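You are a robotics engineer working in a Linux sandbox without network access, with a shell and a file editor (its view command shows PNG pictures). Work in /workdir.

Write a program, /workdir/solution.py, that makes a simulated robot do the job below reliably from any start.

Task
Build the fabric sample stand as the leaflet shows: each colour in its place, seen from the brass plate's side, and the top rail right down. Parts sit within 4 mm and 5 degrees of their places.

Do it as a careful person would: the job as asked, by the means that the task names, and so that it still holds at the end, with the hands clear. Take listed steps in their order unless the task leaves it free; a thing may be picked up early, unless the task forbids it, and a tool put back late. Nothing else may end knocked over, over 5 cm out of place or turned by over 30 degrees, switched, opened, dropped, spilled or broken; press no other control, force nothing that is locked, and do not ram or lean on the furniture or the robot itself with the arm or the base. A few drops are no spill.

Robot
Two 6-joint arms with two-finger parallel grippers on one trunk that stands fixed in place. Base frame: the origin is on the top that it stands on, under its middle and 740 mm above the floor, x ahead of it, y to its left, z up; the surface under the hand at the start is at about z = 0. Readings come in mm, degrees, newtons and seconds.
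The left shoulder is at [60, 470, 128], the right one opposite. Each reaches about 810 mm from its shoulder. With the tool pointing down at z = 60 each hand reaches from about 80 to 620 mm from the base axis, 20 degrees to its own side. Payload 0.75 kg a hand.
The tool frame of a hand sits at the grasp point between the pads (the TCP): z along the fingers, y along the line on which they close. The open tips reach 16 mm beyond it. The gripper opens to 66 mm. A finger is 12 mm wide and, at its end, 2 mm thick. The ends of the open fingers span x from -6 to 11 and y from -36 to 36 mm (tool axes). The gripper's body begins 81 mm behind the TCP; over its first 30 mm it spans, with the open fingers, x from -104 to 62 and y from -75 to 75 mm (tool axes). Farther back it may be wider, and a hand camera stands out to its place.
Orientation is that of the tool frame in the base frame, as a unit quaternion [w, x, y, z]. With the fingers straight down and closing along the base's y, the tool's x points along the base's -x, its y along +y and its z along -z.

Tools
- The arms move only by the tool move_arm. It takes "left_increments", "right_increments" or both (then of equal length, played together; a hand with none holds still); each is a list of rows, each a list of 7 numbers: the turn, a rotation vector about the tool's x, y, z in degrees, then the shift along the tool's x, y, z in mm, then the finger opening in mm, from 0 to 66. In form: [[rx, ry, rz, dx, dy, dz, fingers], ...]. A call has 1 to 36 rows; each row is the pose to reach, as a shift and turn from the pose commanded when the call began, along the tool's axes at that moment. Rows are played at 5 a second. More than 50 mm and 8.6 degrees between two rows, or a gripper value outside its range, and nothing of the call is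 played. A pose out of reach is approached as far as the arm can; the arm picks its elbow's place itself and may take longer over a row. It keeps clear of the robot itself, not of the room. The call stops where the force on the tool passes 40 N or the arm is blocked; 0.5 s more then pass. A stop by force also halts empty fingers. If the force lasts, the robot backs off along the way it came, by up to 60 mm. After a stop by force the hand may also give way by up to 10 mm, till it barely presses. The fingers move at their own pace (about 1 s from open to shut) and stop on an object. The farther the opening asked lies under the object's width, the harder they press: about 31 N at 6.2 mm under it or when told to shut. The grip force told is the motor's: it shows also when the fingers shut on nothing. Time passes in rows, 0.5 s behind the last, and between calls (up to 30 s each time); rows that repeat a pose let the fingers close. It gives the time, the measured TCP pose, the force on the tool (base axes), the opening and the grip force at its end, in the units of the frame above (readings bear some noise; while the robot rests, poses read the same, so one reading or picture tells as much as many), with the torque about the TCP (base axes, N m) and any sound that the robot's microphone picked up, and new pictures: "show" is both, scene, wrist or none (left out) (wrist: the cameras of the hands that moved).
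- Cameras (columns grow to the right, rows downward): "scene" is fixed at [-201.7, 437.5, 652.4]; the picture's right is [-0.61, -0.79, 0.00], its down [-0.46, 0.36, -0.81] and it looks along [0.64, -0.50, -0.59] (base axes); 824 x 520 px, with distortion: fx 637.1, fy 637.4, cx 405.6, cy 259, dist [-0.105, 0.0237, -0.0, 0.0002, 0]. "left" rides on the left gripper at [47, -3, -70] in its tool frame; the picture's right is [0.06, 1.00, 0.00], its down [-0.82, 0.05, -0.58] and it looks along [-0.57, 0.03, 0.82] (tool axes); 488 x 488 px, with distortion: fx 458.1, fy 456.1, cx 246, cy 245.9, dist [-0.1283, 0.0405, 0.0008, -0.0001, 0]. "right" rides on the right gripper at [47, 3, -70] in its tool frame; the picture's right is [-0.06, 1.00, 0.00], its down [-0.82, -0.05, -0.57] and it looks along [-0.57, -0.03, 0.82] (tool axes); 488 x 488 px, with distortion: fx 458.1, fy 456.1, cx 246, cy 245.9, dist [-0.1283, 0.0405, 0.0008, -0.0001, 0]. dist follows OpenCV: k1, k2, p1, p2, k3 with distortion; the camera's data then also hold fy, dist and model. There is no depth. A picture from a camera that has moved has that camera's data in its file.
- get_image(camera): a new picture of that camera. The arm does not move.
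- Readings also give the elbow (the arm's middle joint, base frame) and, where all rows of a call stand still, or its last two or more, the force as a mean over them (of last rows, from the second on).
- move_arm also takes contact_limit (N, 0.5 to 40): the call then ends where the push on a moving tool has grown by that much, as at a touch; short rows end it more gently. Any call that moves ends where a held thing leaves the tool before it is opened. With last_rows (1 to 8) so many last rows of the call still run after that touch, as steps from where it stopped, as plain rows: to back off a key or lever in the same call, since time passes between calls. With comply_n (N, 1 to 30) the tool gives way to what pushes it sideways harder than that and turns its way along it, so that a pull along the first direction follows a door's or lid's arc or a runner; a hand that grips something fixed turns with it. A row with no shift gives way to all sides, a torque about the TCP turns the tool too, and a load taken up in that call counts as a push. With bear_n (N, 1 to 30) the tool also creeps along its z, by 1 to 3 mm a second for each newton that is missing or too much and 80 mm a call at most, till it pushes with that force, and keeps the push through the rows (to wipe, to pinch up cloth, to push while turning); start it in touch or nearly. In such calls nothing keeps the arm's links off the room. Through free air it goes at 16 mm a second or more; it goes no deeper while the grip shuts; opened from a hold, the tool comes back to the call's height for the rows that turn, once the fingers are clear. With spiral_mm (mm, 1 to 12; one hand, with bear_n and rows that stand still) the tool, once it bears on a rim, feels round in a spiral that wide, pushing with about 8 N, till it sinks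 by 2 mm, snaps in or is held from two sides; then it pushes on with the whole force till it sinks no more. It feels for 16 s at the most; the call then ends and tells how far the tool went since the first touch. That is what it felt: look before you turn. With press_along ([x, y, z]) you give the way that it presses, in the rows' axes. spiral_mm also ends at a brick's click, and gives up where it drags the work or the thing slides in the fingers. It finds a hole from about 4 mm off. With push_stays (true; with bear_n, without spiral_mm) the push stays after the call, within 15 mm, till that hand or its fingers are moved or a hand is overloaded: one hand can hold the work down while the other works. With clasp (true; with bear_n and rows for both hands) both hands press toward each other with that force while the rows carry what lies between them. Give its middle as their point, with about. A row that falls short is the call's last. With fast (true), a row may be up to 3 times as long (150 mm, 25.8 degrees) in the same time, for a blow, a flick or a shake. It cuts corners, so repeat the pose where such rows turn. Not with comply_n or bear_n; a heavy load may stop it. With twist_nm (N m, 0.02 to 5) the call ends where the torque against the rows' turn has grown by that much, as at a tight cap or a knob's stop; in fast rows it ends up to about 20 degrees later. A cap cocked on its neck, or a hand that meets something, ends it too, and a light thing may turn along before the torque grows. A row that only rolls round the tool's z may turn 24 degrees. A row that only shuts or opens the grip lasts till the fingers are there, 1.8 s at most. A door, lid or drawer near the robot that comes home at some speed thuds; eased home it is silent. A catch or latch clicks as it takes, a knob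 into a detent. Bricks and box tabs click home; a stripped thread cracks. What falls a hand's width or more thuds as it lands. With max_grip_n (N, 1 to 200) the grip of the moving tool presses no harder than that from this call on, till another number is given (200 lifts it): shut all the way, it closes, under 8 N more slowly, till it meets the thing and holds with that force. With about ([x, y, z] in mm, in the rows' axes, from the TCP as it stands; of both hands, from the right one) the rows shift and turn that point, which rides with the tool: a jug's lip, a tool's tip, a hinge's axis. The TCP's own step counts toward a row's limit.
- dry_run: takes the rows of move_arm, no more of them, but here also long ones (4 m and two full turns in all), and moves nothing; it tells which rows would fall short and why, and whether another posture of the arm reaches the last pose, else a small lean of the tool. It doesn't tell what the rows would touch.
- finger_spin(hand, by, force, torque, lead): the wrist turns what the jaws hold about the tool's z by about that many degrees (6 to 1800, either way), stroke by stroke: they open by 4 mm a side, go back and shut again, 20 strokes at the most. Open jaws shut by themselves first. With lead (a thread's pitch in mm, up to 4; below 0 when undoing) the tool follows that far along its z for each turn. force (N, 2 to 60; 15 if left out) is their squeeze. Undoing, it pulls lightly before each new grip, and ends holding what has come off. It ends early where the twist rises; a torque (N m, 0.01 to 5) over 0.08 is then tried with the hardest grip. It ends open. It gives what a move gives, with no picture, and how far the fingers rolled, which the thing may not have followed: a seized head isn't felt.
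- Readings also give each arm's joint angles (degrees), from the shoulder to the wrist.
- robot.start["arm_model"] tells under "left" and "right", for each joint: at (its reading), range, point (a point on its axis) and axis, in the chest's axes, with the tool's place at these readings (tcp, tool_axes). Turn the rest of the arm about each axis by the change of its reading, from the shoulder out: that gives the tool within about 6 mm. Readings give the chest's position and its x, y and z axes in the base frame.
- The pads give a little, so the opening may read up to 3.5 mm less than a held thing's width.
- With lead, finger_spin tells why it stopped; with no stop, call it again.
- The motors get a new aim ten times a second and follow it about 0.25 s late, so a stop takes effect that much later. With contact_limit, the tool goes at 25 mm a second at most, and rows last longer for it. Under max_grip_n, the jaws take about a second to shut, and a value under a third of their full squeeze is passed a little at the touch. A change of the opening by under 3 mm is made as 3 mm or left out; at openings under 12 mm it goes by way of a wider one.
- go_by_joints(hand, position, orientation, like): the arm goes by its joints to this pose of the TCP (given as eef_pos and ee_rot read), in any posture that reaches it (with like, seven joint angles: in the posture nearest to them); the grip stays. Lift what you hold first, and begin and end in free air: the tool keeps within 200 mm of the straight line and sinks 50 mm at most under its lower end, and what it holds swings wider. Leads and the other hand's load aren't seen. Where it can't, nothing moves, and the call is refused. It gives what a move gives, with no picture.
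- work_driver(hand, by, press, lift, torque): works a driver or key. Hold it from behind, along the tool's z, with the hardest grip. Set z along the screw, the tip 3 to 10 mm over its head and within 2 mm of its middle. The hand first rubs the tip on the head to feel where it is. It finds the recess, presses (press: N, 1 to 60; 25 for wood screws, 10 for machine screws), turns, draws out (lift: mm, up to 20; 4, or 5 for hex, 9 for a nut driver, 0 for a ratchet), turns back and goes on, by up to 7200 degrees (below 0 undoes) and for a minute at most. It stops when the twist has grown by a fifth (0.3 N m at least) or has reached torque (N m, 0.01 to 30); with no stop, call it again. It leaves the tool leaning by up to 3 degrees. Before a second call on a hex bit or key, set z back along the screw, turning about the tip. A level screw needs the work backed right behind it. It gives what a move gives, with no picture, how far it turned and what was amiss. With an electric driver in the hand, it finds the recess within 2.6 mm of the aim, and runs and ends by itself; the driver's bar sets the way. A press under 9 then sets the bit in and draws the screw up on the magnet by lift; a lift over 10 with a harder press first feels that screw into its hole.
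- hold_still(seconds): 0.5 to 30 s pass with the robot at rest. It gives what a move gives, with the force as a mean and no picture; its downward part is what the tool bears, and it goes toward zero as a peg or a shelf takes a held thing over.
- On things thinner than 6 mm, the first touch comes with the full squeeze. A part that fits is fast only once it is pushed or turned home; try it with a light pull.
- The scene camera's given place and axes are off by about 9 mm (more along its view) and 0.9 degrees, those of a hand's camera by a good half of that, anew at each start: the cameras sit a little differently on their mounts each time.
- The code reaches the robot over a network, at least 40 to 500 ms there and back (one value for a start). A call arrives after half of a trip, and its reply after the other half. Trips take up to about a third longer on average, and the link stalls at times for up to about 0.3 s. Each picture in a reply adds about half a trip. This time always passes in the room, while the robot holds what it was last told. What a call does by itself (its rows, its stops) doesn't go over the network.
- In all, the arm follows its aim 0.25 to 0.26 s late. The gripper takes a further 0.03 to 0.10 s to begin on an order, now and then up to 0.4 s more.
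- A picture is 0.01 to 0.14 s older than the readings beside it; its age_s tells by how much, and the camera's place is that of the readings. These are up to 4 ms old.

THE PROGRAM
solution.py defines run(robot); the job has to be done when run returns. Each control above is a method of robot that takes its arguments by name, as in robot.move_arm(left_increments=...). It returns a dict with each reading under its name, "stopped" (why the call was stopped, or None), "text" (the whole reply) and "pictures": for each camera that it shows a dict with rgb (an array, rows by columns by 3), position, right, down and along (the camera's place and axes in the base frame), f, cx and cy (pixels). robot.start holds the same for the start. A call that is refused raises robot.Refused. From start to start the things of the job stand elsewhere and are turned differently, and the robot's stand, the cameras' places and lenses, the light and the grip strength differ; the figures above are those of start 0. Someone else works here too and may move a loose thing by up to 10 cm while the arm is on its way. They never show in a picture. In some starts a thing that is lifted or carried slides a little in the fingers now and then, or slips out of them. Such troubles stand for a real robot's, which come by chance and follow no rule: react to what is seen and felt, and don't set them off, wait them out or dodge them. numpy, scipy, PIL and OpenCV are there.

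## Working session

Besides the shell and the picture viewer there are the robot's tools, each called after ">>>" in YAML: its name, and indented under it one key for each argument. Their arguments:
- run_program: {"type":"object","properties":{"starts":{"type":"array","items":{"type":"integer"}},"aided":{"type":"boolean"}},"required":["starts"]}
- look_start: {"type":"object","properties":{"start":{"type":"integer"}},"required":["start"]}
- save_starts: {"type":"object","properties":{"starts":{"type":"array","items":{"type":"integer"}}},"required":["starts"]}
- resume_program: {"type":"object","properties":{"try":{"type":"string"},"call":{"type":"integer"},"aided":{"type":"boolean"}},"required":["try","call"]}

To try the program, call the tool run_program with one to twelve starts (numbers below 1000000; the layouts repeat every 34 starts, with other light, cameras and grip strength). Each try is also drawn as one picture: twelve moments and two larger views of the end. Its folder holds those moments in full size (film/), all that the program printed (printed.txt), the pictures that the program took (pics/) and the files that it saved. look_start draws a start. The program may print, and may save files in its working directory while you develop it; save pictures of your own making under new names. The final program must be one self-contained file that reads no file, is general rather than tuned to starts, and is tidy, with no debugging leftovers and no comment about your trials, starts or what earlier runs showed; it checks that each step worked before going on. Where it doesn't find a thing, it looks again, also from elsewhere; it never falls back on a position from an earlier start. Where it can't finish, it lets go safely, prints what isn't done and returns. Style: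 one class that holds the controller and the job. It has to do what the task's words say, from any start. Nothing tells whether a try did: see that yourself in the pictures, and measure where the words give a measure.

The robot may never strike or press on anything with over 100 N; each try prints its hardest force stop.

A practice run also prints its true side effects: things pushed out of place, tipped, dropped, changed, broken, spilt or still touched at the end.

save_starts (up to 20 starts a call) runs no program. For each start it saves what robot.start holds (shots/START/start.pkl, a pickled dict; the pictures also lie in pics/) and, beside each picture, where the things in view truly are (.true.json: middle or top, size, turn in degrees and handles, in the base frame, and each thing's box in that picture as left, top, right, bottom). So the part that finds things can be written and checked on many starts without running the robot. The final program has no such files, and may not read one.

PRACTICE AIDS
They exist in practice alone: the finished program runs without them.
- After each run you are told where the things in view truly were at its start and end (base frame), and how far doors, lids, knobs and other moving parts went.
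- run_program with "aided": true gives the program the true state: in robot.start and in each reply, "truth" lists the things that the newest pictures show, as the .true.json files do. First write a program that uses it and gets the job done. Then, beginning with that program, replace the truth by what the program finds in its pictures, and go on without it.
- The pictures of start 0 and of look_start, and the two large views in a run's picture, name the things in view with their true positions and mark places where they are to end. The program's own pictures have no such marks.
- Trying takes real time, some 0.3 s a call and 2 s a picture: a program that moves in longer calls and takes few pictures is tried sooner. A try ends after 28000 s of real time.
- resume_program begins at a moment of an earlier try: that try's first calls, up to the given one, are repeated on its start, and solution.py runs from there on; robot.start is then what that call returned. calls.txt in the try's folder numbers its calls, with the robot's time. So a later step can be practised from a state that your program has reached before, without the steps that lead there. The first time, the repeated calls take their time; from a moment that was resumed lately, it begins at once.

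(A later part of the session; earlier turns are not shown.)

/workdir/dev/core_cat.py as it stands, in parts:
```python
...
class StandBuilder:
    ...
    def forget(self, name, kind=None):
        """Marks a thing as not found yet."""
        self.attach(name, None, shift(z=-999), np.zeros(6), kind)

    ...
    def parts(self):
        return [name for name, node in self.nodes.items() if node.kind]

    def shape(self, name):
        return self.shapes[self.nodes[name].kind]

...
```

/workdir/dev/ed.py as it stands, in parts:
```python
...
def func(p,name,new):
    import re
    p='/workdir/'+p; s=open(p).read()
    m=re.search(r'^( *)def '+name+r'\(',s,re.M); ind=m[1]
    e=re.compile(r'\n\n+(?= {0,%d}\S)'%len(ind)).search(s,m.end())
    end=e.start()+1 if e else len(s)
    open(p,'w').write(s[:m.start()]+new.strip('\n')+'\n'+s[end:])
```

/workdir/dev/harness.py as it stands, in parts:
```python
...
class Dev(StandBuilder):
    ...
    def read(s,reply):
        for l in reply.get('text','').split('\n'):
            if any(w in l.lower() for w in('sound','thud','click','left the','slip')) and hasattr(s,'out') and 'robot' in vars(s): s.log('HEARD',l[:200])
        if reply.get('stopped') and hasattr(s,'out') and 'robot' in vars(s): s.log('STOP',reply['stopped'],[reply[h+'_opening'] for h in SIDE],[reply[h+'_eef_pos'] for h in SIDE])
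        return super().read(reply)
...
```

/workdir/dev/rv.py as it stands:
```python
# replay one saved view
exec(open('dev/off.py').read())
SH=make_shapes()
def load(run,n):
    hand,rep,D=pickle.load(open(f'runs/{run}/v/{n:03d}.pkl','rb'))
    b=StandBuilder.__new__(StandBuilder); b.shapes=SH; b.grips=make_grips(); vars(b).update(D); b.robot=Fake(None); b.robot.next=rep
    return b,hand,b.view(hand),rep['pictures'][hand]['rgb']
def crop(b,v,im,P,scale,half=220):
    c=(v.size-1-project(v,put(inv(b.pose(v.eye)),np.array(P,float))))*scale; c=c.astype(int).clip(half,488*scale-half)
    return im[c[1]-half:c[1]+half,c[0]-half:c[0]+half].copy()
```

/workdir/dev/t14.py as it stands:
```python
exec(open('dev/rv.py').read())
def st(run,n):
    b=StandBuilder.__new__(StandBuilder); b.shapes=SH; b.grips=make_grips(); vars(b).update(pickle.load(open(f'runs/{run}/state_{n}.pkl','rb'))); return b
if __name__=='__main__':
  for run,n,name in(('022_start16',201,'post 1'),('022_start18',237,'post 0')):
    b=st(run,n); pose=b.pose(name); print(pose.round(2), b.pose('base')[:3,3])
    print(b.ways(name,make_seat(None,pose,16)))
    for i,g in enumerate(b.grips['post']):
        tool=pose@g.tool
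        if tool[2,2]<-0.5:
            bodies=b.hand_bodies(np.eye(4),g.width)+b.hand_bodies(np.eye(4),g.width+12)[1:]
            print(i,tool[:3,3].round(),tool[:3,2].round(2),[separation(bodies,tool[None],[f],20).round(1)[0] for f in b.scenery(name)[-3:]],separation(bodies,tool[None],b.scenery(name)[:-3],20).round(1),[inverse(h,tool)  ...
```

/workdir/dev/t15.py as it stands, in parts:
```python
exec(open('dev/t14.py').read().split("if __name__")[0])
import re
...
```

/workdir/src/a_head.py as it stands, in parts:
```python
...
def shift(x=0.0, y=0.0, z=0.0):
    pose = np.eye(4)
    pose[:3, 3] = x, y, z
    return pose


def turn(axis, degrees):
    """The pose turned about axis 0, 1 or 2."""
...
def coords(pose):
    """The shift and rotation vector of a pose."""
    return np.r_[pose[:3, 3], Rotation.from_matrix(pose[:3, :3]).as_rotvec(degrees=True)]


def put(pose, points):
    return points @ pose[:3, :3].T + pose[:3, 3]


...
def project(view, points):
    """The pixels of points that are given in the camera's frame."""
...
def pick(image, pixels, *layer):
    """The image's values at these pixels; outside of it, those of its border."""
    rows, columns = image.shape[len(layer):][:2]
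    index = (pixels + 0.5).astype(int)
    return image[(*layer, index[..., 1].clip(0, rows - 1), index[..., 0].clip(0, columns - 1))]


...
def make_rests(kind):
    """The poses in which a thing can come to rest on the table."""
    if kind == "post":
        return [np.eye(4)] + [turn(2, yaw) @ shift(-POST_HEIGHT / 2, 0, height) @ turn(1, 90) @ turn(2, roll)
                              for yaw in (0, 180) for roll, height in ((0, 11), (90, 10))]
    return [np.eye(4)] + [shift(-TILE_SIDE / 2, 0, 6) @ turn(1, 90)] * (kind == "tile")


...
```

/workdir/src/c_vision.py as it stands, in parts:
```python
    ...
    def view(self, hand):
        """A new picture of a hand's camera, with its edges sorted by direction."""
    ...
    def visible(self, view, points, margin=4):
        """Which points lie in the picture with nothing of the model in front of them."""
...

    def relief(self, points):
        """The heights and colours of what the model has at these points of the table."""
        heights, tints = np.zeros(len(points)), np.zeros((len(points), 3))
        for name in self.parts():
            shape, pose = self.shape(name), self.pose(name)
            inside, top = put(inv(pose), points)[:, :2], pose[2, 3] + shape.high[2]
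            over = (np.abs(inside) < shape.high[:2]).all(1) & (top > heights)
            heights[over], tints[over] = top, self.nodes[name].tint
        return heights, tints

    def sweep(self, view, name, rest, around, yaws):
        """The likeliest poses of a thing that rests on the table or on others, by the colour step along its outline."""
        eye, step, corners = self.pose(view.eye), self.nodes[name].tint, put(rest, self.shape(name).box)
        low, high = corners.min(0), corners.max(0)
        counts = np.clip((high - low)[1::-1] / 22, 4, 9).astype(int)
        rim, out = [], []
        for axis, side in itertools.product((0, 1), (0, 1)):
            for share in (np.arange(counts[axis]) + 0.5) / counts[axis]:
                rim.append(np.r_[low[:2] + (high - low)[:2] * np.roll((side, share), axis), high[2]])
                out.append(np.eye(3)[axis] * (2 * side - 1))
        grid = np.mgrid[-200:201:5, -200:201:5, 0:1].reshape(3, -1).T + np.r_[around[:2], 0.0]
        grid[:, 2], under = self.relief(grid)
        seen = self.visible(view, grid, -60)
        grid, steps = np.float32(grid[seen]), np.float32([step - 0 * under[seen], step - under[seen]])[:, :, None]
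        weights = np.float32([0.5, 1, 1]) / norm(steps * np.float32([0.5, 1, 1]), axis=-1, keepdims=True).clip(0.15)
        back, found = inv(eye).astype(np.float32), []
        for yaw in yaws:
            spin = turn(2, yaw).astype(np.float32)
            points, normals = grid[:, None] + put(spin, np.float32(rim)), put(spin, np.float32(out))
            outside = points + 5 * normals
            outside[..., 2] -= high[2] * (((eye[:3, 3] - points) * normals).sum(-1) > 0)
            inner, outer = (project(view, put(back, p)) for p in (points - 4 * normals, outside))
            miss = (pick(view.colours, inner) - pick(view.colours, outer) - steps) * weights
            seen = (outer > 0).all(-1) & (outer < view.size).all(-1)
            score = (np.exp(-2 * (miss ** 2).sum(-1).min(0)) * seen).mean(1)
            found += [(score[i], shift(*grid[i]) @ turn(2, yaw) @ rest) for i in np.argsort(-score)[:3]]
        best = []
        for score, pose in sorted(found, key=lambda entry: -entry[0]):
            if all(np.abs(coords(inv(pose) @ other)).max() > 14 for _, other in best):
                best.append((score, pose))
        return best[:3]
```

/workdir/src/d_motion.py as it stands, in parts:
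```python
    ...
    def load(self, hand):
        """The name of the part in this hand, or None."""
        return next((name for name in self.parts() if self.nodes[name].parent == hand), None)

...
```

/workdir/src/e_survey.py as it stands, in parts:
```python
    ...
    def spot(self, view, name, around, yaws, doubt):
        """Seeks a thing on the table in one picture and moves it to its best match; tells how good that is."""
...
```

View /workdir/dev/a.png

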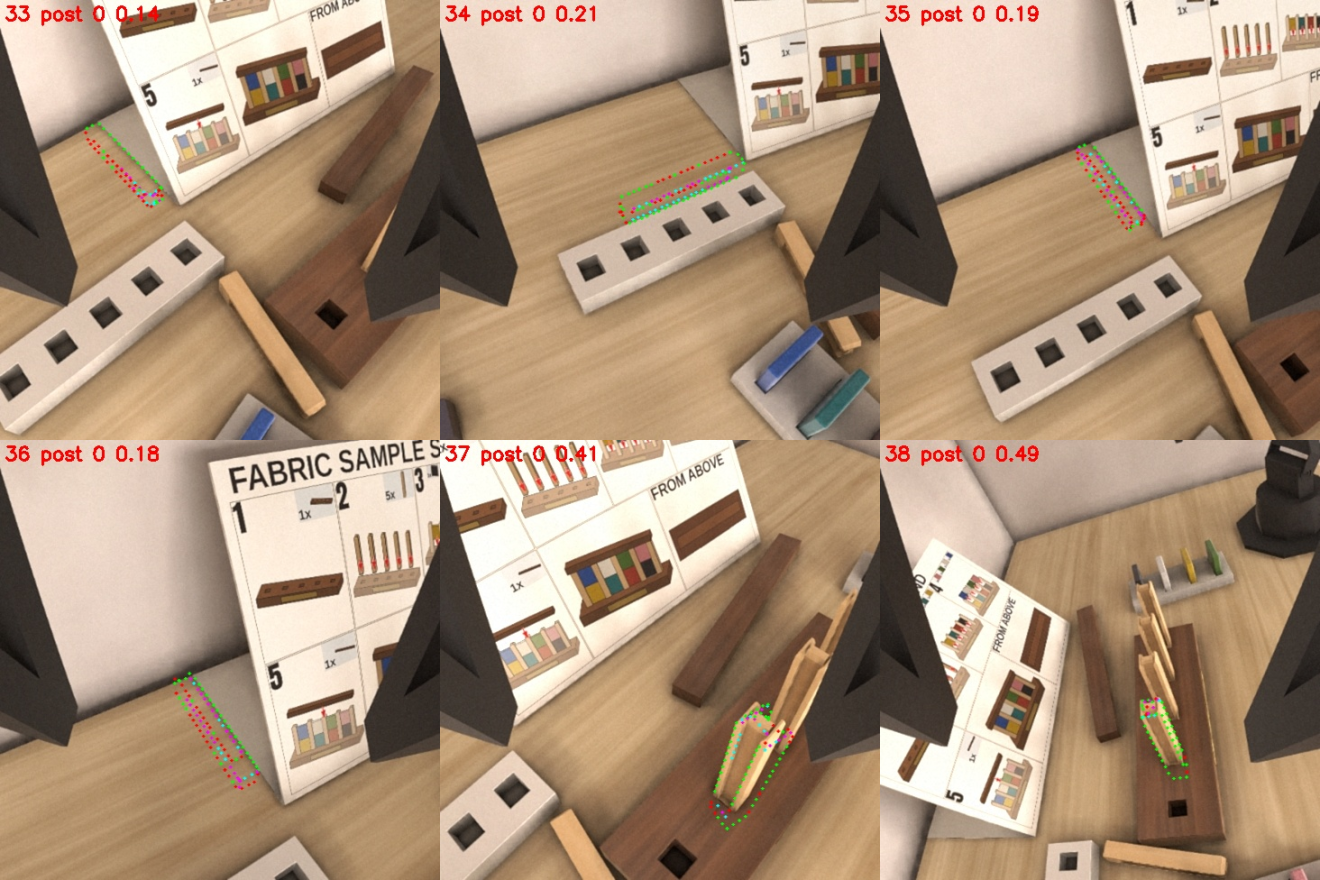

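```bash
cd /workdir; cp src/c_vision.py dev/c_vision_step.py; python3 - <<'E'
import sys; sys.path.insert(0,'dev'); from ed import *
func('src/c_vision.py','relief','''
    def relief(self, points):
        """The heights of the base and the racks at these points of the table."""
        heights = np.zeros(len(points))
        for name in self.parts():
            if self.nodes[name].parent is None and self.pose(name)[2, 3] > -9:
                high = self.shape(name).high
                heights[(np.abs(put(inv(self.pose(name)), points)[:, :2]) < high[:2]).all(1)] = high[2]
        return heights

    def likeness(self, view, name, table):
        """How well each pixel has a thing's colour, leaving out known things of that colour."""
        back, tint = inv(self.pose(view.eye)), self.nodes[name].tint
        wood = np.median(pick(view.colours, project(view, put(back, table))), 0)
        likeness = np.exp(-(((view.colours - wood - tint) / (0.25 + 0.4 * norm(tint)) * (0.6, 1, 1)) ** 2).sum(-1))
        for other in self.parts():
            corners = put(back @ self.pose(other), self.shape(other).box)
            if norm(self.nodes[other].tint - tint) < 0.1 and self.pose(other)[2, 3] > -9 and corners[:, 2].min() > 30:
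                cv2.fillConvexPoly(likeness, cv2.convexHull(np.int32(project(view, corners))), 0)
        return likeness
''')
func('src/c_vision.py','sweep','''
    def sweep(self, view, name, rest, around, yaws):
        """The likeliest poses of a thing that rests in this way, by the edges and the colour along its top's rim."""
        back, corners = np.float32(inv(self.pose(view.eye))), put(rest, self.shape(name).box)
        low, high = corners.min(0), corners.max(0)
        counts = np.clip((high - low)[1::-1] / 18, 4, 9).astype(int)
        rim, out = [], []
        for axis, side in itertools.product((0, 1), (0, 1)):
            for share in (np.arange(counts[axis]) + 0.5) / counts[axis]:
                rim.append(np.r_[low[:2] + (high - low)[:2] * np.roll((side, share), axis), high[2]])
                out.append(np.eye(3)[axis] * (2 * side - 1))
        grid = np.mgrid[-200:201:4, -200:201:4, 0:1].reshape(3, -1).T + np.r_[around[:2], 0.0]
        table = grid[self.visible(view, grid)]
        likeness = self.likeness(view, name, table if len(table) else grid)
        grid[:, 2] = self.relief(grid) * (rest[2, 2] < 0.5)
        grid = grid[self.visible(view, grid, -60)]
        found = []
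        for yaw in yaws:
            spin = np.float32(turn(2, yaw))
            points, normals = np.float32(grid[:, None] + put(spin, np.array(rim))), put(spin, np.float32(out))
            pixels, inner, ahead = (project(view, put(back, points + step))
                                    for step in (0, -4.5 * normals, np.cross(normals, np.float32([0, 0, 1]))))
            layers = np.round(np.arctan2(*(pixels - ahead).T * [[[1]], [[-1]]]).T * 8 / np.pi).astype(int) % 8
            near = (1 - pick(view.gaps, pixels, layers) / 7).clip(0.25) * pick(likeness, inner)
            score = (near * ((pixels > 0) & (pixels < view.size)).all(-1)).mean(1)
            found += [(score[i], shift(*grid[i]) @ turn(2, yaw) @ rest) for i in np.argsort(-score)[:3]]
        best = []
        for score, pose in sorted(found, key=lambda entry: -entry[0]):
            if all(np.abs(coords(inv(pose) @ other)).max() > 14 for _, other in best):
                best.append((score, pose))
        return best[:3]
''')
E
cat > dev/t16.py <<'E'
exec(open('dev/t14.py').read().split("if __name__")[0])
def aim(b,v):
    e=b.pose(v.eye); return e[:3,3]-e[:3,2]*e[2,3]/e[2,2]
def trial(run,n,name,c):
    b,h,v,rgb=load(run,n); a=aim(b,v); b.forget(name); out=[]; t=time.time()
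    P=np.array([c]); vis=b.visible(v,P+(0,0,12))[0]
    for rest in make_rests(b.nodes[name].kind)[:3]:
        for s,p in b.sweep(v,name,rest,a,np.arange(-90,90,4)):
            out.append(f"{s:.2f}{'*' if norm(put(p,np.array([0,0,b.shape(name).high[2]/2]))-c)<10 else ''}")
    m=b.spot(v,name,a,np.arange(-90,90,4),5); cc=put(b.pose(name),np.array([0,0,b.shape(name).high[2]/2]))
    print(run,n,name,'vis',vis,' '.join(out),'| merit',round(m,2),'err',round(norm(cc-c)),f'{time.time()-t:.0f}s')
if __name__=='__main__':
    for n in(34,36,38,41): trial('022_start15',n,'post 4',(333,-72,45))
    for n in(55,56): trial('022_start16',n,'post 1',(582,156,11))
    for n in(64,65,66,67): trial('022_start18',n,'post 0',(358,141,11))
    for n in(33,37,38): trial('023_start18',n,'post 0',(358,141,11))
E
python3 dev/t16.py
```

```text
022_start15 34 post 4 vis True 0.58 0.57 0.57 0.84* 0.49* 0.49 0.92* 0.49* 0.44 | merit 0.84 err 2 17s
022_start15 36 post 4 vis False 0.45 0.45 0.45 0.55 0.54 0.53 0.56 0.53 0.52 | merit 0.25 err 591 15s
022_start15 38 post 4 vis False 0.63 0.62 0.58 0.57 0.55 0.46 0.51 0.51 0.49 | merit 0.14 err 283 15s
022_start15 41 post 4 vis True 0.54 0.46 0.46 0.82* 0.56 0.48 0.84* 0.48 0.48 | merit 0.61 err 2 17s
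022_start16 55 post 1 vis True 0.52 0.51 0.50 0.58* 0.56 0.56 0.61* 0.56 0.53 | merit 0.58 err 2 17s
022_start16 56 post 1 vis True 0.47 0.47 0.46 0.50 0.49 0.44 0.53 0.48 0.47 | merit 0.2 err 65 19s
022_start18 64 post 0 vis True 0.56 0.54 0.51 0.75* 0.51* 0.50 0.76* 0.53 0.53 | merit 0.73 err 1 16s
022_start18 65 post 0 vis False 0.58 0.57 0.53 0.59 0.56 0.55 0.56 0.56 0.54 | merit 0.31 err 219 20s
022_start18 66 post 0 vis True 0.64 0.64 0.63 0.61 0.61 0.60 0.60 0.60 0.60 | merit 0.47 err 344 20s
022_start18 67 post 0 vis True 0.57 0.53 0.53 0.80* 0.52 0.52 0.79* 0.55 0.55* | merit 0.78 err 1 18s
023_start18 33 post 0 vis True 0.54 0.49 0.48 0.81* 0.57 0.57 0.80* 0.52 0.51 | merit 0.81 err 1 18s
023_start18 37 post 0 vis False 0.52 0.52 0.50 0.60 0.53 0.53 0.61 0.60 0.53 | merit 0.27 err 232 19s
023_start18 38 post 0 vis True 0.60 0.59 0.58 0.58 0.56 0.54 0.59 0.59 0.55 | merit 0.39 err 569 17s
```

```bash
cd /workdir && ls src dev runs | head -120 && wc -l src/*.py && cat src/a_head.py src/b_model.py
```

```text
dev:
006_start0.png
006_start3.png
a.png
b.png
ba1.py
ba2.py
ba_3.pkl
bases.py
c_vision_step.py
cal_006_start0.pkl
cal_006_start3.pkl
calib_ba.py
calib_fit.py
calib_run.py
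core_cat.py
ed.py
edges.pkl
fake.py
harness.py
kin.py
layouts.py
leads.py
lib0.py
logsheet.py
m0.png
m12.png
m18.png
m24.png
m30.png
m6.png
mk.sh
mont.py
mont2.py
mot0.py
off.py
plot.py
rv.py
s1.py
s2.py
s3.py
s4.py
s5.py
s6.py
s7.py
s8.py
s8a.py
sheet.py
show.py
slips.py
small.py
src_v1
src_v2
sum.py
t1.py
t10.py
t11.py
t12.py
t13.py
t14.py
t15.py
t16.py
t2.py
t3.py
t4.py
t5.py
t6.py
t7.py
t8.py
t9.py
top_a.png
top_b.png
vis0.py
vs.py

runs:
002_start1
004_start0
005_start0
005_start3
006_start0
006_start3
007_start0
008_start0
009_start3
010_start3
011_start0
011_start13
011_start19
011_start26
011_start32
011_start7
012_start0
012_start3
013_start3
014_start3
015_start3
016_start0
016_start21
016_start22
017_start0
018_start1
018_start2
018_start4
018_start5
018_start6
018_start7
018_start8
018_start9
019_start10
019_start11
019_start12
019_start13
019_start14
019_start4
019_start5
019_start7
020_start11
021_start7
022_start15
  305 src/a_head.py
  118 src/b_model.py
  219 src/c_vision.py
  191 src/d_motion.py
  122 src/e_survey.py
  176 src/f_handling.py
  133 src/g_job.py
 1264 total
"""Builds the fabric sample stand: five posts, two rows of tiles and the top rail.

Lengths are in mm and angles in degrees; a pose is a 4 x 4 matrix. The program keeps a model
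of the scene as a tree of poses (arms, hand cameras, parts). A Kalman filter fits the edges of
that model to the hand cameras' pictures, which locates the parts and calibrates the arms.
"""
import contextlib
import itertools
import math
from types import SimpleNamespace

import cv2
import numpy as np
from numpy.linalg import inv, norm
from scipy.linalg import block_diag
from scipy.optimize import linear_sum_assignment
from scipy.spatial import ConvexHull
from scipy.spatial.transform import Rotation

# The arms: shoulder place, link lengths, and the joint ranges that the program uses.
SIDE = {"left": 1, "right": -1}
OTHER = {"left": "right", "right": "left"}
SHOULDER = (60.0, 470.0, 128.0)
UPPER_ARM, FOREARM, HAND = (59.55, 300.0), 300.0, 199.7
REACH = 592.0
LOWEST = np.array([-170, -95, 15, -165, 8, -168])
HIGHEST = np.array([170, 65, 170, 165, 122, 168])

# How far each joint's command must lie from where the joint is to stop, coming from above or from below.
# The shoulder's lead also grows with the lever of the arm's weight.
LEADS = np.array([(-0.12, -0.6, -0.8, -0.15, -0.3, -0.15), (0.1, 0.25, 0.1, 0.2, 0.08, 0.15)])
LEVER_LEADS = np.array([(0, -1.65, 0, 0, 0, 0), (0, -0.35, 0, 0, 0, 0)])
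OPEN = 66.0

# The leaflet: the colours from left to right as seen from the brass plate, bottom row first.
ROWS = (("yellow", "teal", "red", "black"), ("blue", "white", "green", "pink"))
PITCH = 68.0
RACK_PITCH = 48.0
BASE_TOP = 34.0
SOCKET_FLOOR = 12.0
POST_HEIGHT = 146.0
TILE_SIDE = 57.0
RAIL_POCKET = 9.5

# The attempts to bring a part in: the two directions from which it is watched, and how far aside it is aimed.
ATTEMPTS = ((10, 58, 0, 0), (58, 10, 0, 0), (15, 50, -1.2, 0), (50, 0, 1.2, 0), (25, 65, 0, 1.2), (58, 10, 0, -1.2))

# Colours relative to the table's wood, as logarithms of red, green and blue.
TINT = {
    "base": (-0.33, -0.43, -0.39), "rail": (-0.33, -0.43, -0.39), "post": (0.15, 0.1, 0.05),
    "post rack": (0.07, 0.14, 0.29), "tile rack": (0.07, 0.14, 0.29),
    "yellow": (-0.02, -0.06, -0.68), "teal": (-0.9, -0.38, -0.16), "red": (-0.19, -0.71, -0.67),
    "black": (-0.82, -0.73, -0.52), "blue": (-0.8, -0.49, 0.11), "white": (0.13, 0.22, 0.4),
    "green": (-0.66, -0.35, -0.6), "pink": (-0.02, -0.23, -0.02),
}


def shift(x=0.0, y=0.0, z=0.0):
    pose = np.eye(4)
    pose[:3, 3] = x, y, z
    return pose


def turn(axis, degrees):
    """The pose turned about axis 0, 1 or 2."""
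    c, s = math.cos(math.radians(degrees)), math.sin(math.radians(degrees))
    i, j = (axis + 1) % 3, (axis + 2) % 3
    pose = np.eye(4)
    pose[i, i], pose[i, j], pose[j, i], pose[j, j] = c, -s, s, c
    return pose


def down(heading=0.0, lean=0.0):
    """The tool pointing down and leaning toward this heading, with its camera on the low side."""
    return turn(2, heading) @ turn(1, 180 - lean)


def frame(six):
    """The pose with this shift and rotation vector."""
    pose = shift(*six[:3])
    pose[:3, :3] = cv2.Rodrigues(np.radians(np.asarray(six[3:], float)))[0]
    return pose


def coords(pose):
    """The shift and rotation vector of a pose."""
    return np.r_[pose[:3, 3], Rotation.from_matrix(pose[:3, :3]).as_rotvec(degrees=True)]


def put(pose, points):
    return points @ pose[:3, :3].T + pose[:3, 3]


def unit(vectors):
    return vectors / np.maximum(norm(vectors, axis=-1, keepdims=True), 1e-9)


def slope(function, at, step=1e-3):
    value = function(at)
    return np.stack([(function(at + d) - value) / step for d in np.eye(len(at)) * step], -1)


def links(hand, q):
    """The frames of the six joints, the last of them at the grasp point."""
    s = -SIDE[hand]
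    waist = shift(*np.multiply(SHOULDER, (1, -s, 1))) @ turn(2, s * q[0])
    shoulder = waist @ turn(1, q[1])
    elbow = shoulder @ shift(UPPER_ARM[0], 0, UPPER_ARM[1]) @ turn(1, q[2])
    forearm = elbow @ shift(z=FOREARM) @ turn(2, s * q[3])
    wrist = forearm @ turn(1, q[4])
    return waist, shoulder, elbow, forearm, wrist, wrist @ shift(z=HAND) @ turn(2, s * q[5])


def forward(hand, q):
    return links(hand, q)[5]


def inverse(hand, pose, reach=REACH):
    """The joint angles for a tool pose, or None if it is out of range."""
    s = -SIDE[hand]
    wrist = pose[:3, 3] - HAND * pose[:3, 2] - np.multiply(SHOULDER, (1, -s, 1))
    far, upper = norm(wrist), math.hypot(*UPPER_ARM)
    if not 120 < far < reach:
        return None
    bend = math.degrees(math.atan2(*UPPER_ARM))
    heading = math.degrees(math.atan2(wrist[1], wrist[0]))
    q1 = math.degrees(math.atan2(math.hypot(*wrist[:2]), wrist[2])
                      - math.acos((upper ** 2 + far ** 2 - FOREARM ** 2) / (2 * upper * far))) - bend
    q2 = 180 + bend - math.degrees(math.acos((upper ** 2 + FOREARM ** 2 - far ** 2) / (2 * upper * FOREARM)))
    r = (turn(2, heading) @ turn(1, q1 + q2))[:3, :3].T @ pose[:3, :3]
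    q3, q5 = s * np.degrees(np.arctan2((r[1, 2], r[2, 1]), (r[0, 2], -r[2, 0])))
    q = np.array([s * heading, q1, q2, q3, math.degrees(math.acos(np.clip(r[2, 2], -1, 1))), q5])
    return q if (q > LOWEST).all() and (q < HIGHEST).all() else None


def slab(x, y, z):
    """The corners of a box; each argument is a range, a half width, or for z a single height."""
    spans = [v if np.ndim(v) else (-v, v) for v in (x, y)]
    return np.array(list(itertools.product(*spans, np.atleast_1d(z))), float)


def mirrored(corners, axis):
    return [corners, corners * np.where(np.arange(3) == axis, -1, 1)]


def solid(pieces, rounding=0.0, step=2.0):
    """A shape made of convex pieces: their planes, and samples along its outward edges."""
    planes, edges = [], []
    for corners in pieces:
        faces = np.unique(ConvexHull(corners).equations.round(5), axis=0)
        planes.append(faces)
        on = np.abs(corners @ faces[:, :3].T + faces[:, 3]) < 0.01
        for i, j in itertools.combinations(range(len(faces)), 2):
            ends = corners[on[:, i] & on[:, j]]
            if len(ends) > 1:
                along = unit(np.cross(faces[i, :3], faces[j, :3]))
                a, b = ends[np.argsort(ends @ along)[[0, -1]]]
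                count = max(1, round(norm(b - a) / step))
                edges += [(a + (b - a) * (k + 0.5) / count, along, faces[i, :3], faces[j, :3]) for k in range(count)]
    most = max(map(len, planes))
    planes = np.array([np.pad(p, ((0, most - len(p)), (0, 0)), "edge") for p in planes])
    points, along, one, two = np.swapaxes(edges, 0, 1)
    cos = (one * two).sum(1, keepdims=True)
    bare = np.ones(len(points), bool)
    for a, b in ((one, two), (two, one)):
        bare &= clearance(planes, points + 0.2 * a - 0.3 * unit(b - cos * a)) > 0
    planes[..., 3] -= rounding
    corners = np.vstack(pieces)
    skin = np.vstack([corners, (points + rounding * (one + two))[bare][::math.ceil(8 / step)]])
    low, high = corners.min(0) - rounding, corners.max(0) + rounding
    return SimpleNamespace(planes=planes, points=points[bare], along=along[bare], step=step, rounding=rounding,
                           faces=np.stack([one, two], 1)[bare], sharp=cos[bare, 0] < 0.5, skin=skin,
                           low=low, high=high, box=slab(*np.c_[low, high]))


def clearance(planes, points):
    """About how far each point lies outside a shape; below zero inside it."""
    return (planes[..., :3] @ points.T + planes[..., 3:]).max(1).min(0)


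def shadowed(planes, points, eye, slack):
    """Whether the shape, grown by slack, lies between each point and the eye."""
    near = planes[..., :3] @ points.T + planes[..., 3:] - slack
    drop = near - (planes[..., :3] @ eye + planes[..., 3] - slack)[..., None]
    cross = near / np.where(np.abs(drop) < 1e-9, 1e-9, drop)
    enter = np.where(drop > -1e-9, cross, 0).max(1).clip(0)
    leave = np.where(drop > -1e-9, 1, cross).min(1).clip(None, 1)
    return (enter < leave).any(0)


def camera_pose(picture):
    pose = shift(*picture["position"])
    pose[:3, :3] = Rotation.from_matrix(np.c_[picture["right"], picture["down"], picture["along"]]).as_matrix()
    return pose


def project(view, points):
    """The pixels of points that are given in the camera's frame."""
    k1, k2, p1, p2 = view.dist[:4]
    depth = np.maximum(points[..., 2], 1)
    x, y = points[..., 0] / depth, points[..., 1] / depth
    r = np.minimum(x * x + y * y, 1.5)
    gain = 1 + k1 * r + k2 * r * r
    return np.stack([x * gain + 2 * p1 * x * y + p2 * (r + 2 * x * x),
                     y * gain + 2 * p2 * x * y + p1 * (r + 2 * y * y)], -1) * view.focus + view.centre


def pick(image, pixels, *layer):
    """The image's values at these pixels; outside of it, those of its border."""
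    rows, columns = image.shape[len(layer):][:2]
    index = (pixels + 0.5).astype(int)
    return image[(*layer, index[..., 1].clip(0, rows - 1), index[..., 0].clip(0, columns - 1))]


def shades(logs):
    """Brightness and two weighted colour differences from logarithms of red, green and blue."""
    return np.asarray(logs, np.float32) @ np.float32([[1 / 3, 3, 0], [1 / 3, -3, 2], [1 / 3, 0, -2]])


def separation(movers, poses, fixed, far=40.0):
    """For each pose of some moving shapes, their least distance from fixed shapes."""
    least = np.full(len(poses), float(far))
    for shape, local in movers:
        places = poses @ local
        for other, pose in fixed:
            into = inv(pose) @ places
            centres = into[:, :3, :3] @ (shape.low + shape.high) / 2 + into[:, :3, 3]
            apart = norm(np.maximum(other.low - centres, centres - other.high).clip(0), axis=1)
            near = np.flatnonzero(apart < norm(shape.high - shape.low) / 2 + far)
            for probe, body, moves in ((shape, other, into[near]), (other, shape, inv(into[near]))):
                points = probe.skin @ moves[:, :3, :3].transpose(0, 2, 1) + moves[:, None, :3, 3]
                index = np.nonzero(((points > body.low - far) & (points < body.high + far)).all(-1))
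                np.minimum.at(least, near[index[0]], clearance(body.planes, points[index]))
    return least


def make_shapes():
    """The parts stand on z = 0 with their row along y; the hand's pieces are in tool axes."""
    walls = [-170, *np.add.outer(PITCH * np.arange(-2, 3), (-10.4, 10.4)).ravel(), 170]
    base = mirrored(slab((11.4, 50), 170, (0, BASE_TOP)), 0)
    base += [slab(11.4, span, (SOCKET_FLOOR, BASE_TOP)) for span in np.reshape(walls, (-1, 2))]
    base += [slab(11.4, 170, (0, SOCKET_FLOOR))]
    flange = np.vstack([slab((6.5, 11), 10, (21, POST_HEIGHT - 4)), slab((8.5, 10), 8.8, POST_HEIGHT)])
    web = np.vstack([slab(7, 5, (21, POST_HEIGHT - 6)), slab(7, 3, POST_HEIGHT)])
    foot = np.vstack([slab(11, 10, (2, 21)), slab(10, 9, 0)])
    finger = np.vstack([slab((-4, 6), (0, 2), 16), slab((-26, 26), (4, 25), -44), slab(21, (7, 27), -81)])
    palm = [slab((-27, 23), 75, (-102, -81)), slab((-38, 30), 32, (-230, -102)), slab((23, 60), 13, (-88, -64)),
            slab((-110, -27), 25, (-140, -90))]
    leaflet = np.vstack([slab((190, 390), (-300, 135), 0), slab((320, 390), (-300, 135), 270)])
    bystanders = np.vstack([slab((-100, 375), (540, 900), (0, 50)), slab((-100, 375), (640, 900), 160)])
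    return {
        "base": solid(base),
        "post": solid([*mirrored(flange, 0), web, foot]),
        "tile": solid([slab(4, TILE_SIDE / 2 - 2, (2, TILE_SIDE - 2))], rounding=2),
        "rail": solid([slab(17, 153, (0, 20))]),
        "post rack": solid([slab(30, 120, (0, 28))]),
        "tile rack": solid([slab(95, 39, (0, 20))]),
        "finger": solid([finger], step=5),
        "palm": solid(palm, step=10),
        "link": solid([slab(42, 42, (-30, FOREARM + 30))], step=25),
        "robot": solid([slab(55, 55, (0, 900)), *mirrored(slab((-40, 160), (370, 570), (0, 60)), 1)], step=40),
        "backdrop": solid([leaflet, bystanders, slab((375, 400), 900, (0, 900))], step=20),
        "table": solid([slab(1500, 1500, (-500, -2.5))], step=3000),
    }


def make_grips():
    """The ways to hold each kind of part: the tool's pose in its frame, its width there, and a cost."""
    def grip(tool, width, cost):
        return SimpleNamespace(tool=tool, width=width, cost=cost)

    post = [grip(shift(z=POST_HEIGHT - 18) @ down(heading, lean) @ shift(z=-back), 22 if heading % 180 else 20,
                 abs(lean - 20) / 150 + back / 20 + (0 if heading % 180 else 0.2))
            for heading, lean, back in itertools.product((0, 90, 180, 270), (-45, 0, 15, 25, 35, 45, 60), (0, 8))
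            if heading % 180 or abs(lean) > 30]
    post += [grip(shift(z=height) @ down(heading, lean) @ shift(z=-12), 22 if heading % 180 else 20, 1.5)
             for heading, lean, height in itertools.product((0, 90, 180, 270), (-90, 90), (45, 80, 115))]
    tile = [grip(shift(z=TILE_SIDE - 8) @ turn(2, heading) @ shift(x=-back) @ down(0, lean), 12, lean / 200 + back / 100)
            for heading, lean, back in itertools.product((90, 270), (0, 10, 20, 30, 40), (0, 6))]
    tile += [grip(shift(z=TILE_SIDE - 24) @ down(heading, lean) @ shift(z=-back), TILE_SIDE, 1)
             for heading, (lean, back) in itertools.product((0, 180), ((55, 12), (65, 12), (90, 13), (-90, 13)))]
    rail = [grip(shift(z=21) @ down(heading, lean), 34, lean / 100)
            for heading, lean in itertools.product((90, 270), (0, 10, 20, 30))]
    return {"post": post, "tile": tile, "rail": rail}


def make_rests(kind):
    """The poses in which a thing can come to rest on the table."""
    if kind == "post":
        return [np.eye(4)] + [turn(2, yaw) @ shift(-POST_HEIGHT / 2, 0, height) @ turn(1, 90) @ turn(2, roll)
                              for yaw in (0, 180) for roll, height in ((0, 11), (90, 10))]
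    return [np.eye(4)] + [shift(-TILE_SIDE / 2, 0, 6) @ turn(1, 90)] * (kind == "tile")


def make_seat(parent, local, rim=0.0, fall=0.0, cost=0.0):
    """A place for a part, which enters it at the height of the rim and may slide down the last of the fall."""
    return SimpleNamespace(parent=parent, local=local, rim=rim, fall=fall, cost=cost)


def both_ways(seat):
    return seat, make_seat(seat.parent, seat.local @ turn(2, 180), seat.rim, seat.fall, seat.cost + 0.6)


def backed_off(tool):
    return shift(z=15) @ tool @ shift(z=-45)


class StandBuilder:
    """The controller and the job."""

    def __init__(self, robot):
        self.robot = robot
        self.random = np.random.default_rng(0)
        self.shapes, self.grips = make_shapes(), make_grips()
        self.nodes, self.arms = {}, {}
        self.state, self.spread = np.zeros(0), np.zeros((0, 0))
        for hand in SIDE:
            picture = robot.start["pictures"][hand]
            lens = SimpleNamespace(eye=hand + " eye", dist=picture["dist"], size=np.array(picture["rgb"].shape[1::-1]),
                                   focus=np.array([picture["f"], picture["fy"]]),
                                   centre=np.array([picture["cx"], picture["cy"]]))
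            self.arms[hand] = SimpleNamespace(q=None, aim=None, gap=OPEN, opening=OPEN, lens=lens, synced=False,
                                              leads=LEADS.copy(), way=np.ones(6, int), grip=None)
            self.attach(hand + " arm", None, None, (1, 1, 1, 2.5, 2, 3.5))
            self.attach(hand + " posture", hand + " arm", np.eye(4), np.zeros(6))
            self.attach(hand, hand + " posture", np.eye(4), np.zeros(6))
        self.read(robot.start)
        for hand in SIDE:
            mount = inv(self.pose(hand)) @ camera_pose(robot.start["pictures"][hand])
            self.attach(hand + " eye", hand, mount, (5, 5, 7, 0.5, 0.5, 0.5))

    # ------------------------------------------------------------------ the model of the scene

    def attach(self, name, parent, local, sigma, kind=None):
        """Puts a thing into the model, or anew: at a pose in its parent's frame, this uncertain."""
        if name not in self.nodes:
            self.nodes[name] = SimpleNamespace(slot=slice(len(self.state), len(self.state) + 6), kind=kind,
                                               tint=shades(TINT.get(kind, (0, 0, 0))))
            self.state, self.spread = np.r_[self.state, np.zeros(6)], block_diag(self.spread, np.zeros((6, 6)))
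        node = self.nodes[name]
        node.parent, node.local = parent, local
        self.state[node.slot] = self.spread[node.slot] = self.spread[:, node.slot] = 0
        self.spread[node.slot, node.slot] = np.diag(np.square(sigma))

    def forget(self, name, kind=None):
        """Marks a thing as not found yet."""
        self.attach(name, None, shift(z=-999), np.zeros(6), kind)

    def loosen(self, name, sigma, axes=None):
        """Adds to the uncertainty of a thing's pose, along its own axes or those of the given pose."""
        offset = np.eye(4) if axes is None else inv(axes) @ self.pose(name)
        rates = slope(lambda six: coords(inv(offset) @ frame(six) @ offset), np.zeros(6)) * sigma
        slot = self.nodes[name].slot
        self.spread[slot, slot] += rates @ rates.T

    def pose(self, name):
        """The estimated pose of a thing in the base frame."""
        if name is None:
            return np.eye(4)
        node = self.nodes[name]
        if node.local is None:
            hand = name.split()[0]
            return forward(hand, self.joints(hand))
        return self.pose(node.parent) @ node.local @ frame(self.state[node.slot])

    def twists(self, name):
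        """How each entry of the state moves a thing: velocity at the origin, and spin."""
        if name is None:
            return np.zeros((6, len(self.state)))
        node = self.nodes[name]
        result = self.twists(node.parent)
        if node.local is None:
            hand = name.split()[0]
            joints = np.array(links(hand, self.joints(hand)))
            axes = np.where(np.array([1, 0, 0, 1, 0, 1])[:, None], -SIDE[hand] * joints[:, :3, 2], joints[:, :3, 1])
            spins = np.radians(axes)
            result[:, node.slot] = np.c_[np.cross(joints[:, :3, 3], spins), spins].T
        else:
            pose = self.pose(name)
            axes, spins = pose[:3, :3].T, np.radians(pose[:3, :3].T)
            result[:, node.slot] = np.block([[axes, 0 * axes], [np.cross(pose[:3, 3], spins), spins]]).T
        return result

    def joints(self, hand):
        """The estimated true joint angles."""
        return self.arms[hand].q + self.state[self.nodes[hand + " arm"].slot]

    def hand_bodies(self, pose, opening):
        finger = self.shapes["finger"]
        sides = [np.diag([1, side, 1, 1]) @ shift(y=opening / 2) for side in (1, -1)]
        return [(self.shapes["palm"], pose)] + [(finger, pose @ side) for side in sides]

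    def parts(self):
        return [name for name, node in self.nodes.items() if node.kind]

    def shape(self, name):
        return self.shapes[self.nodes[name].kind]

    def read(self, reply):
        """Takes in a reply. The readings of the tool and its camera sharpen the joint angles."""
        for hand, arm in self.arms.items():
            tool = shift(*reply[hand + "_eef_pos"])
            tool[:3, :3] = Rotation.from_quat(np.roll(reply[hand + "_ee_rot"], -1)).as_matrix()
            weights = np.array([0.4, 0.4, 0.4, 1, 1, 1])
            if hand in reply.get("pictures", {}) and hand + " eye" in self.nodes:
                tool = camera_pose(reply["pictures"][hand]) @ inv(self.nodes[hand + " eye"].local)
                weights = np.array([0.4, 0.4, 0.4, 4, 4, 4])

            def misfit(q):
                return coords(inv(tool) @ forward(hand, q)) * weights

            q = np.delete(reply[hand + "_joint angles"], 2)
            rates = slope(misfit, q)
            arm.q = q - np.linalg.solve(rates.T @ rates + np.eye(6), rates.T @ misfit(q))
            arm.opening = reply[hand + "_opening"]
            self.attach(hand, hand + " posture", np.eye(4), (0.15, 0.15, 0.15, 0.04, 0.04, 0.04))
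        for hand, arm in self.arms.items():
            if arm.grip and arm.opening < arm.grip.width - 6:
                name = self.load(hand)
                self.attach(name, None, self.pose(name), np.zeros(6))
                arm.grip, arm.synced, self.arms[OTHER[hand]].synced = None, False, False
                raise InterruptedError(f"the {self.nodes[name].kind} slipped out of the fingers")
        return reply
```

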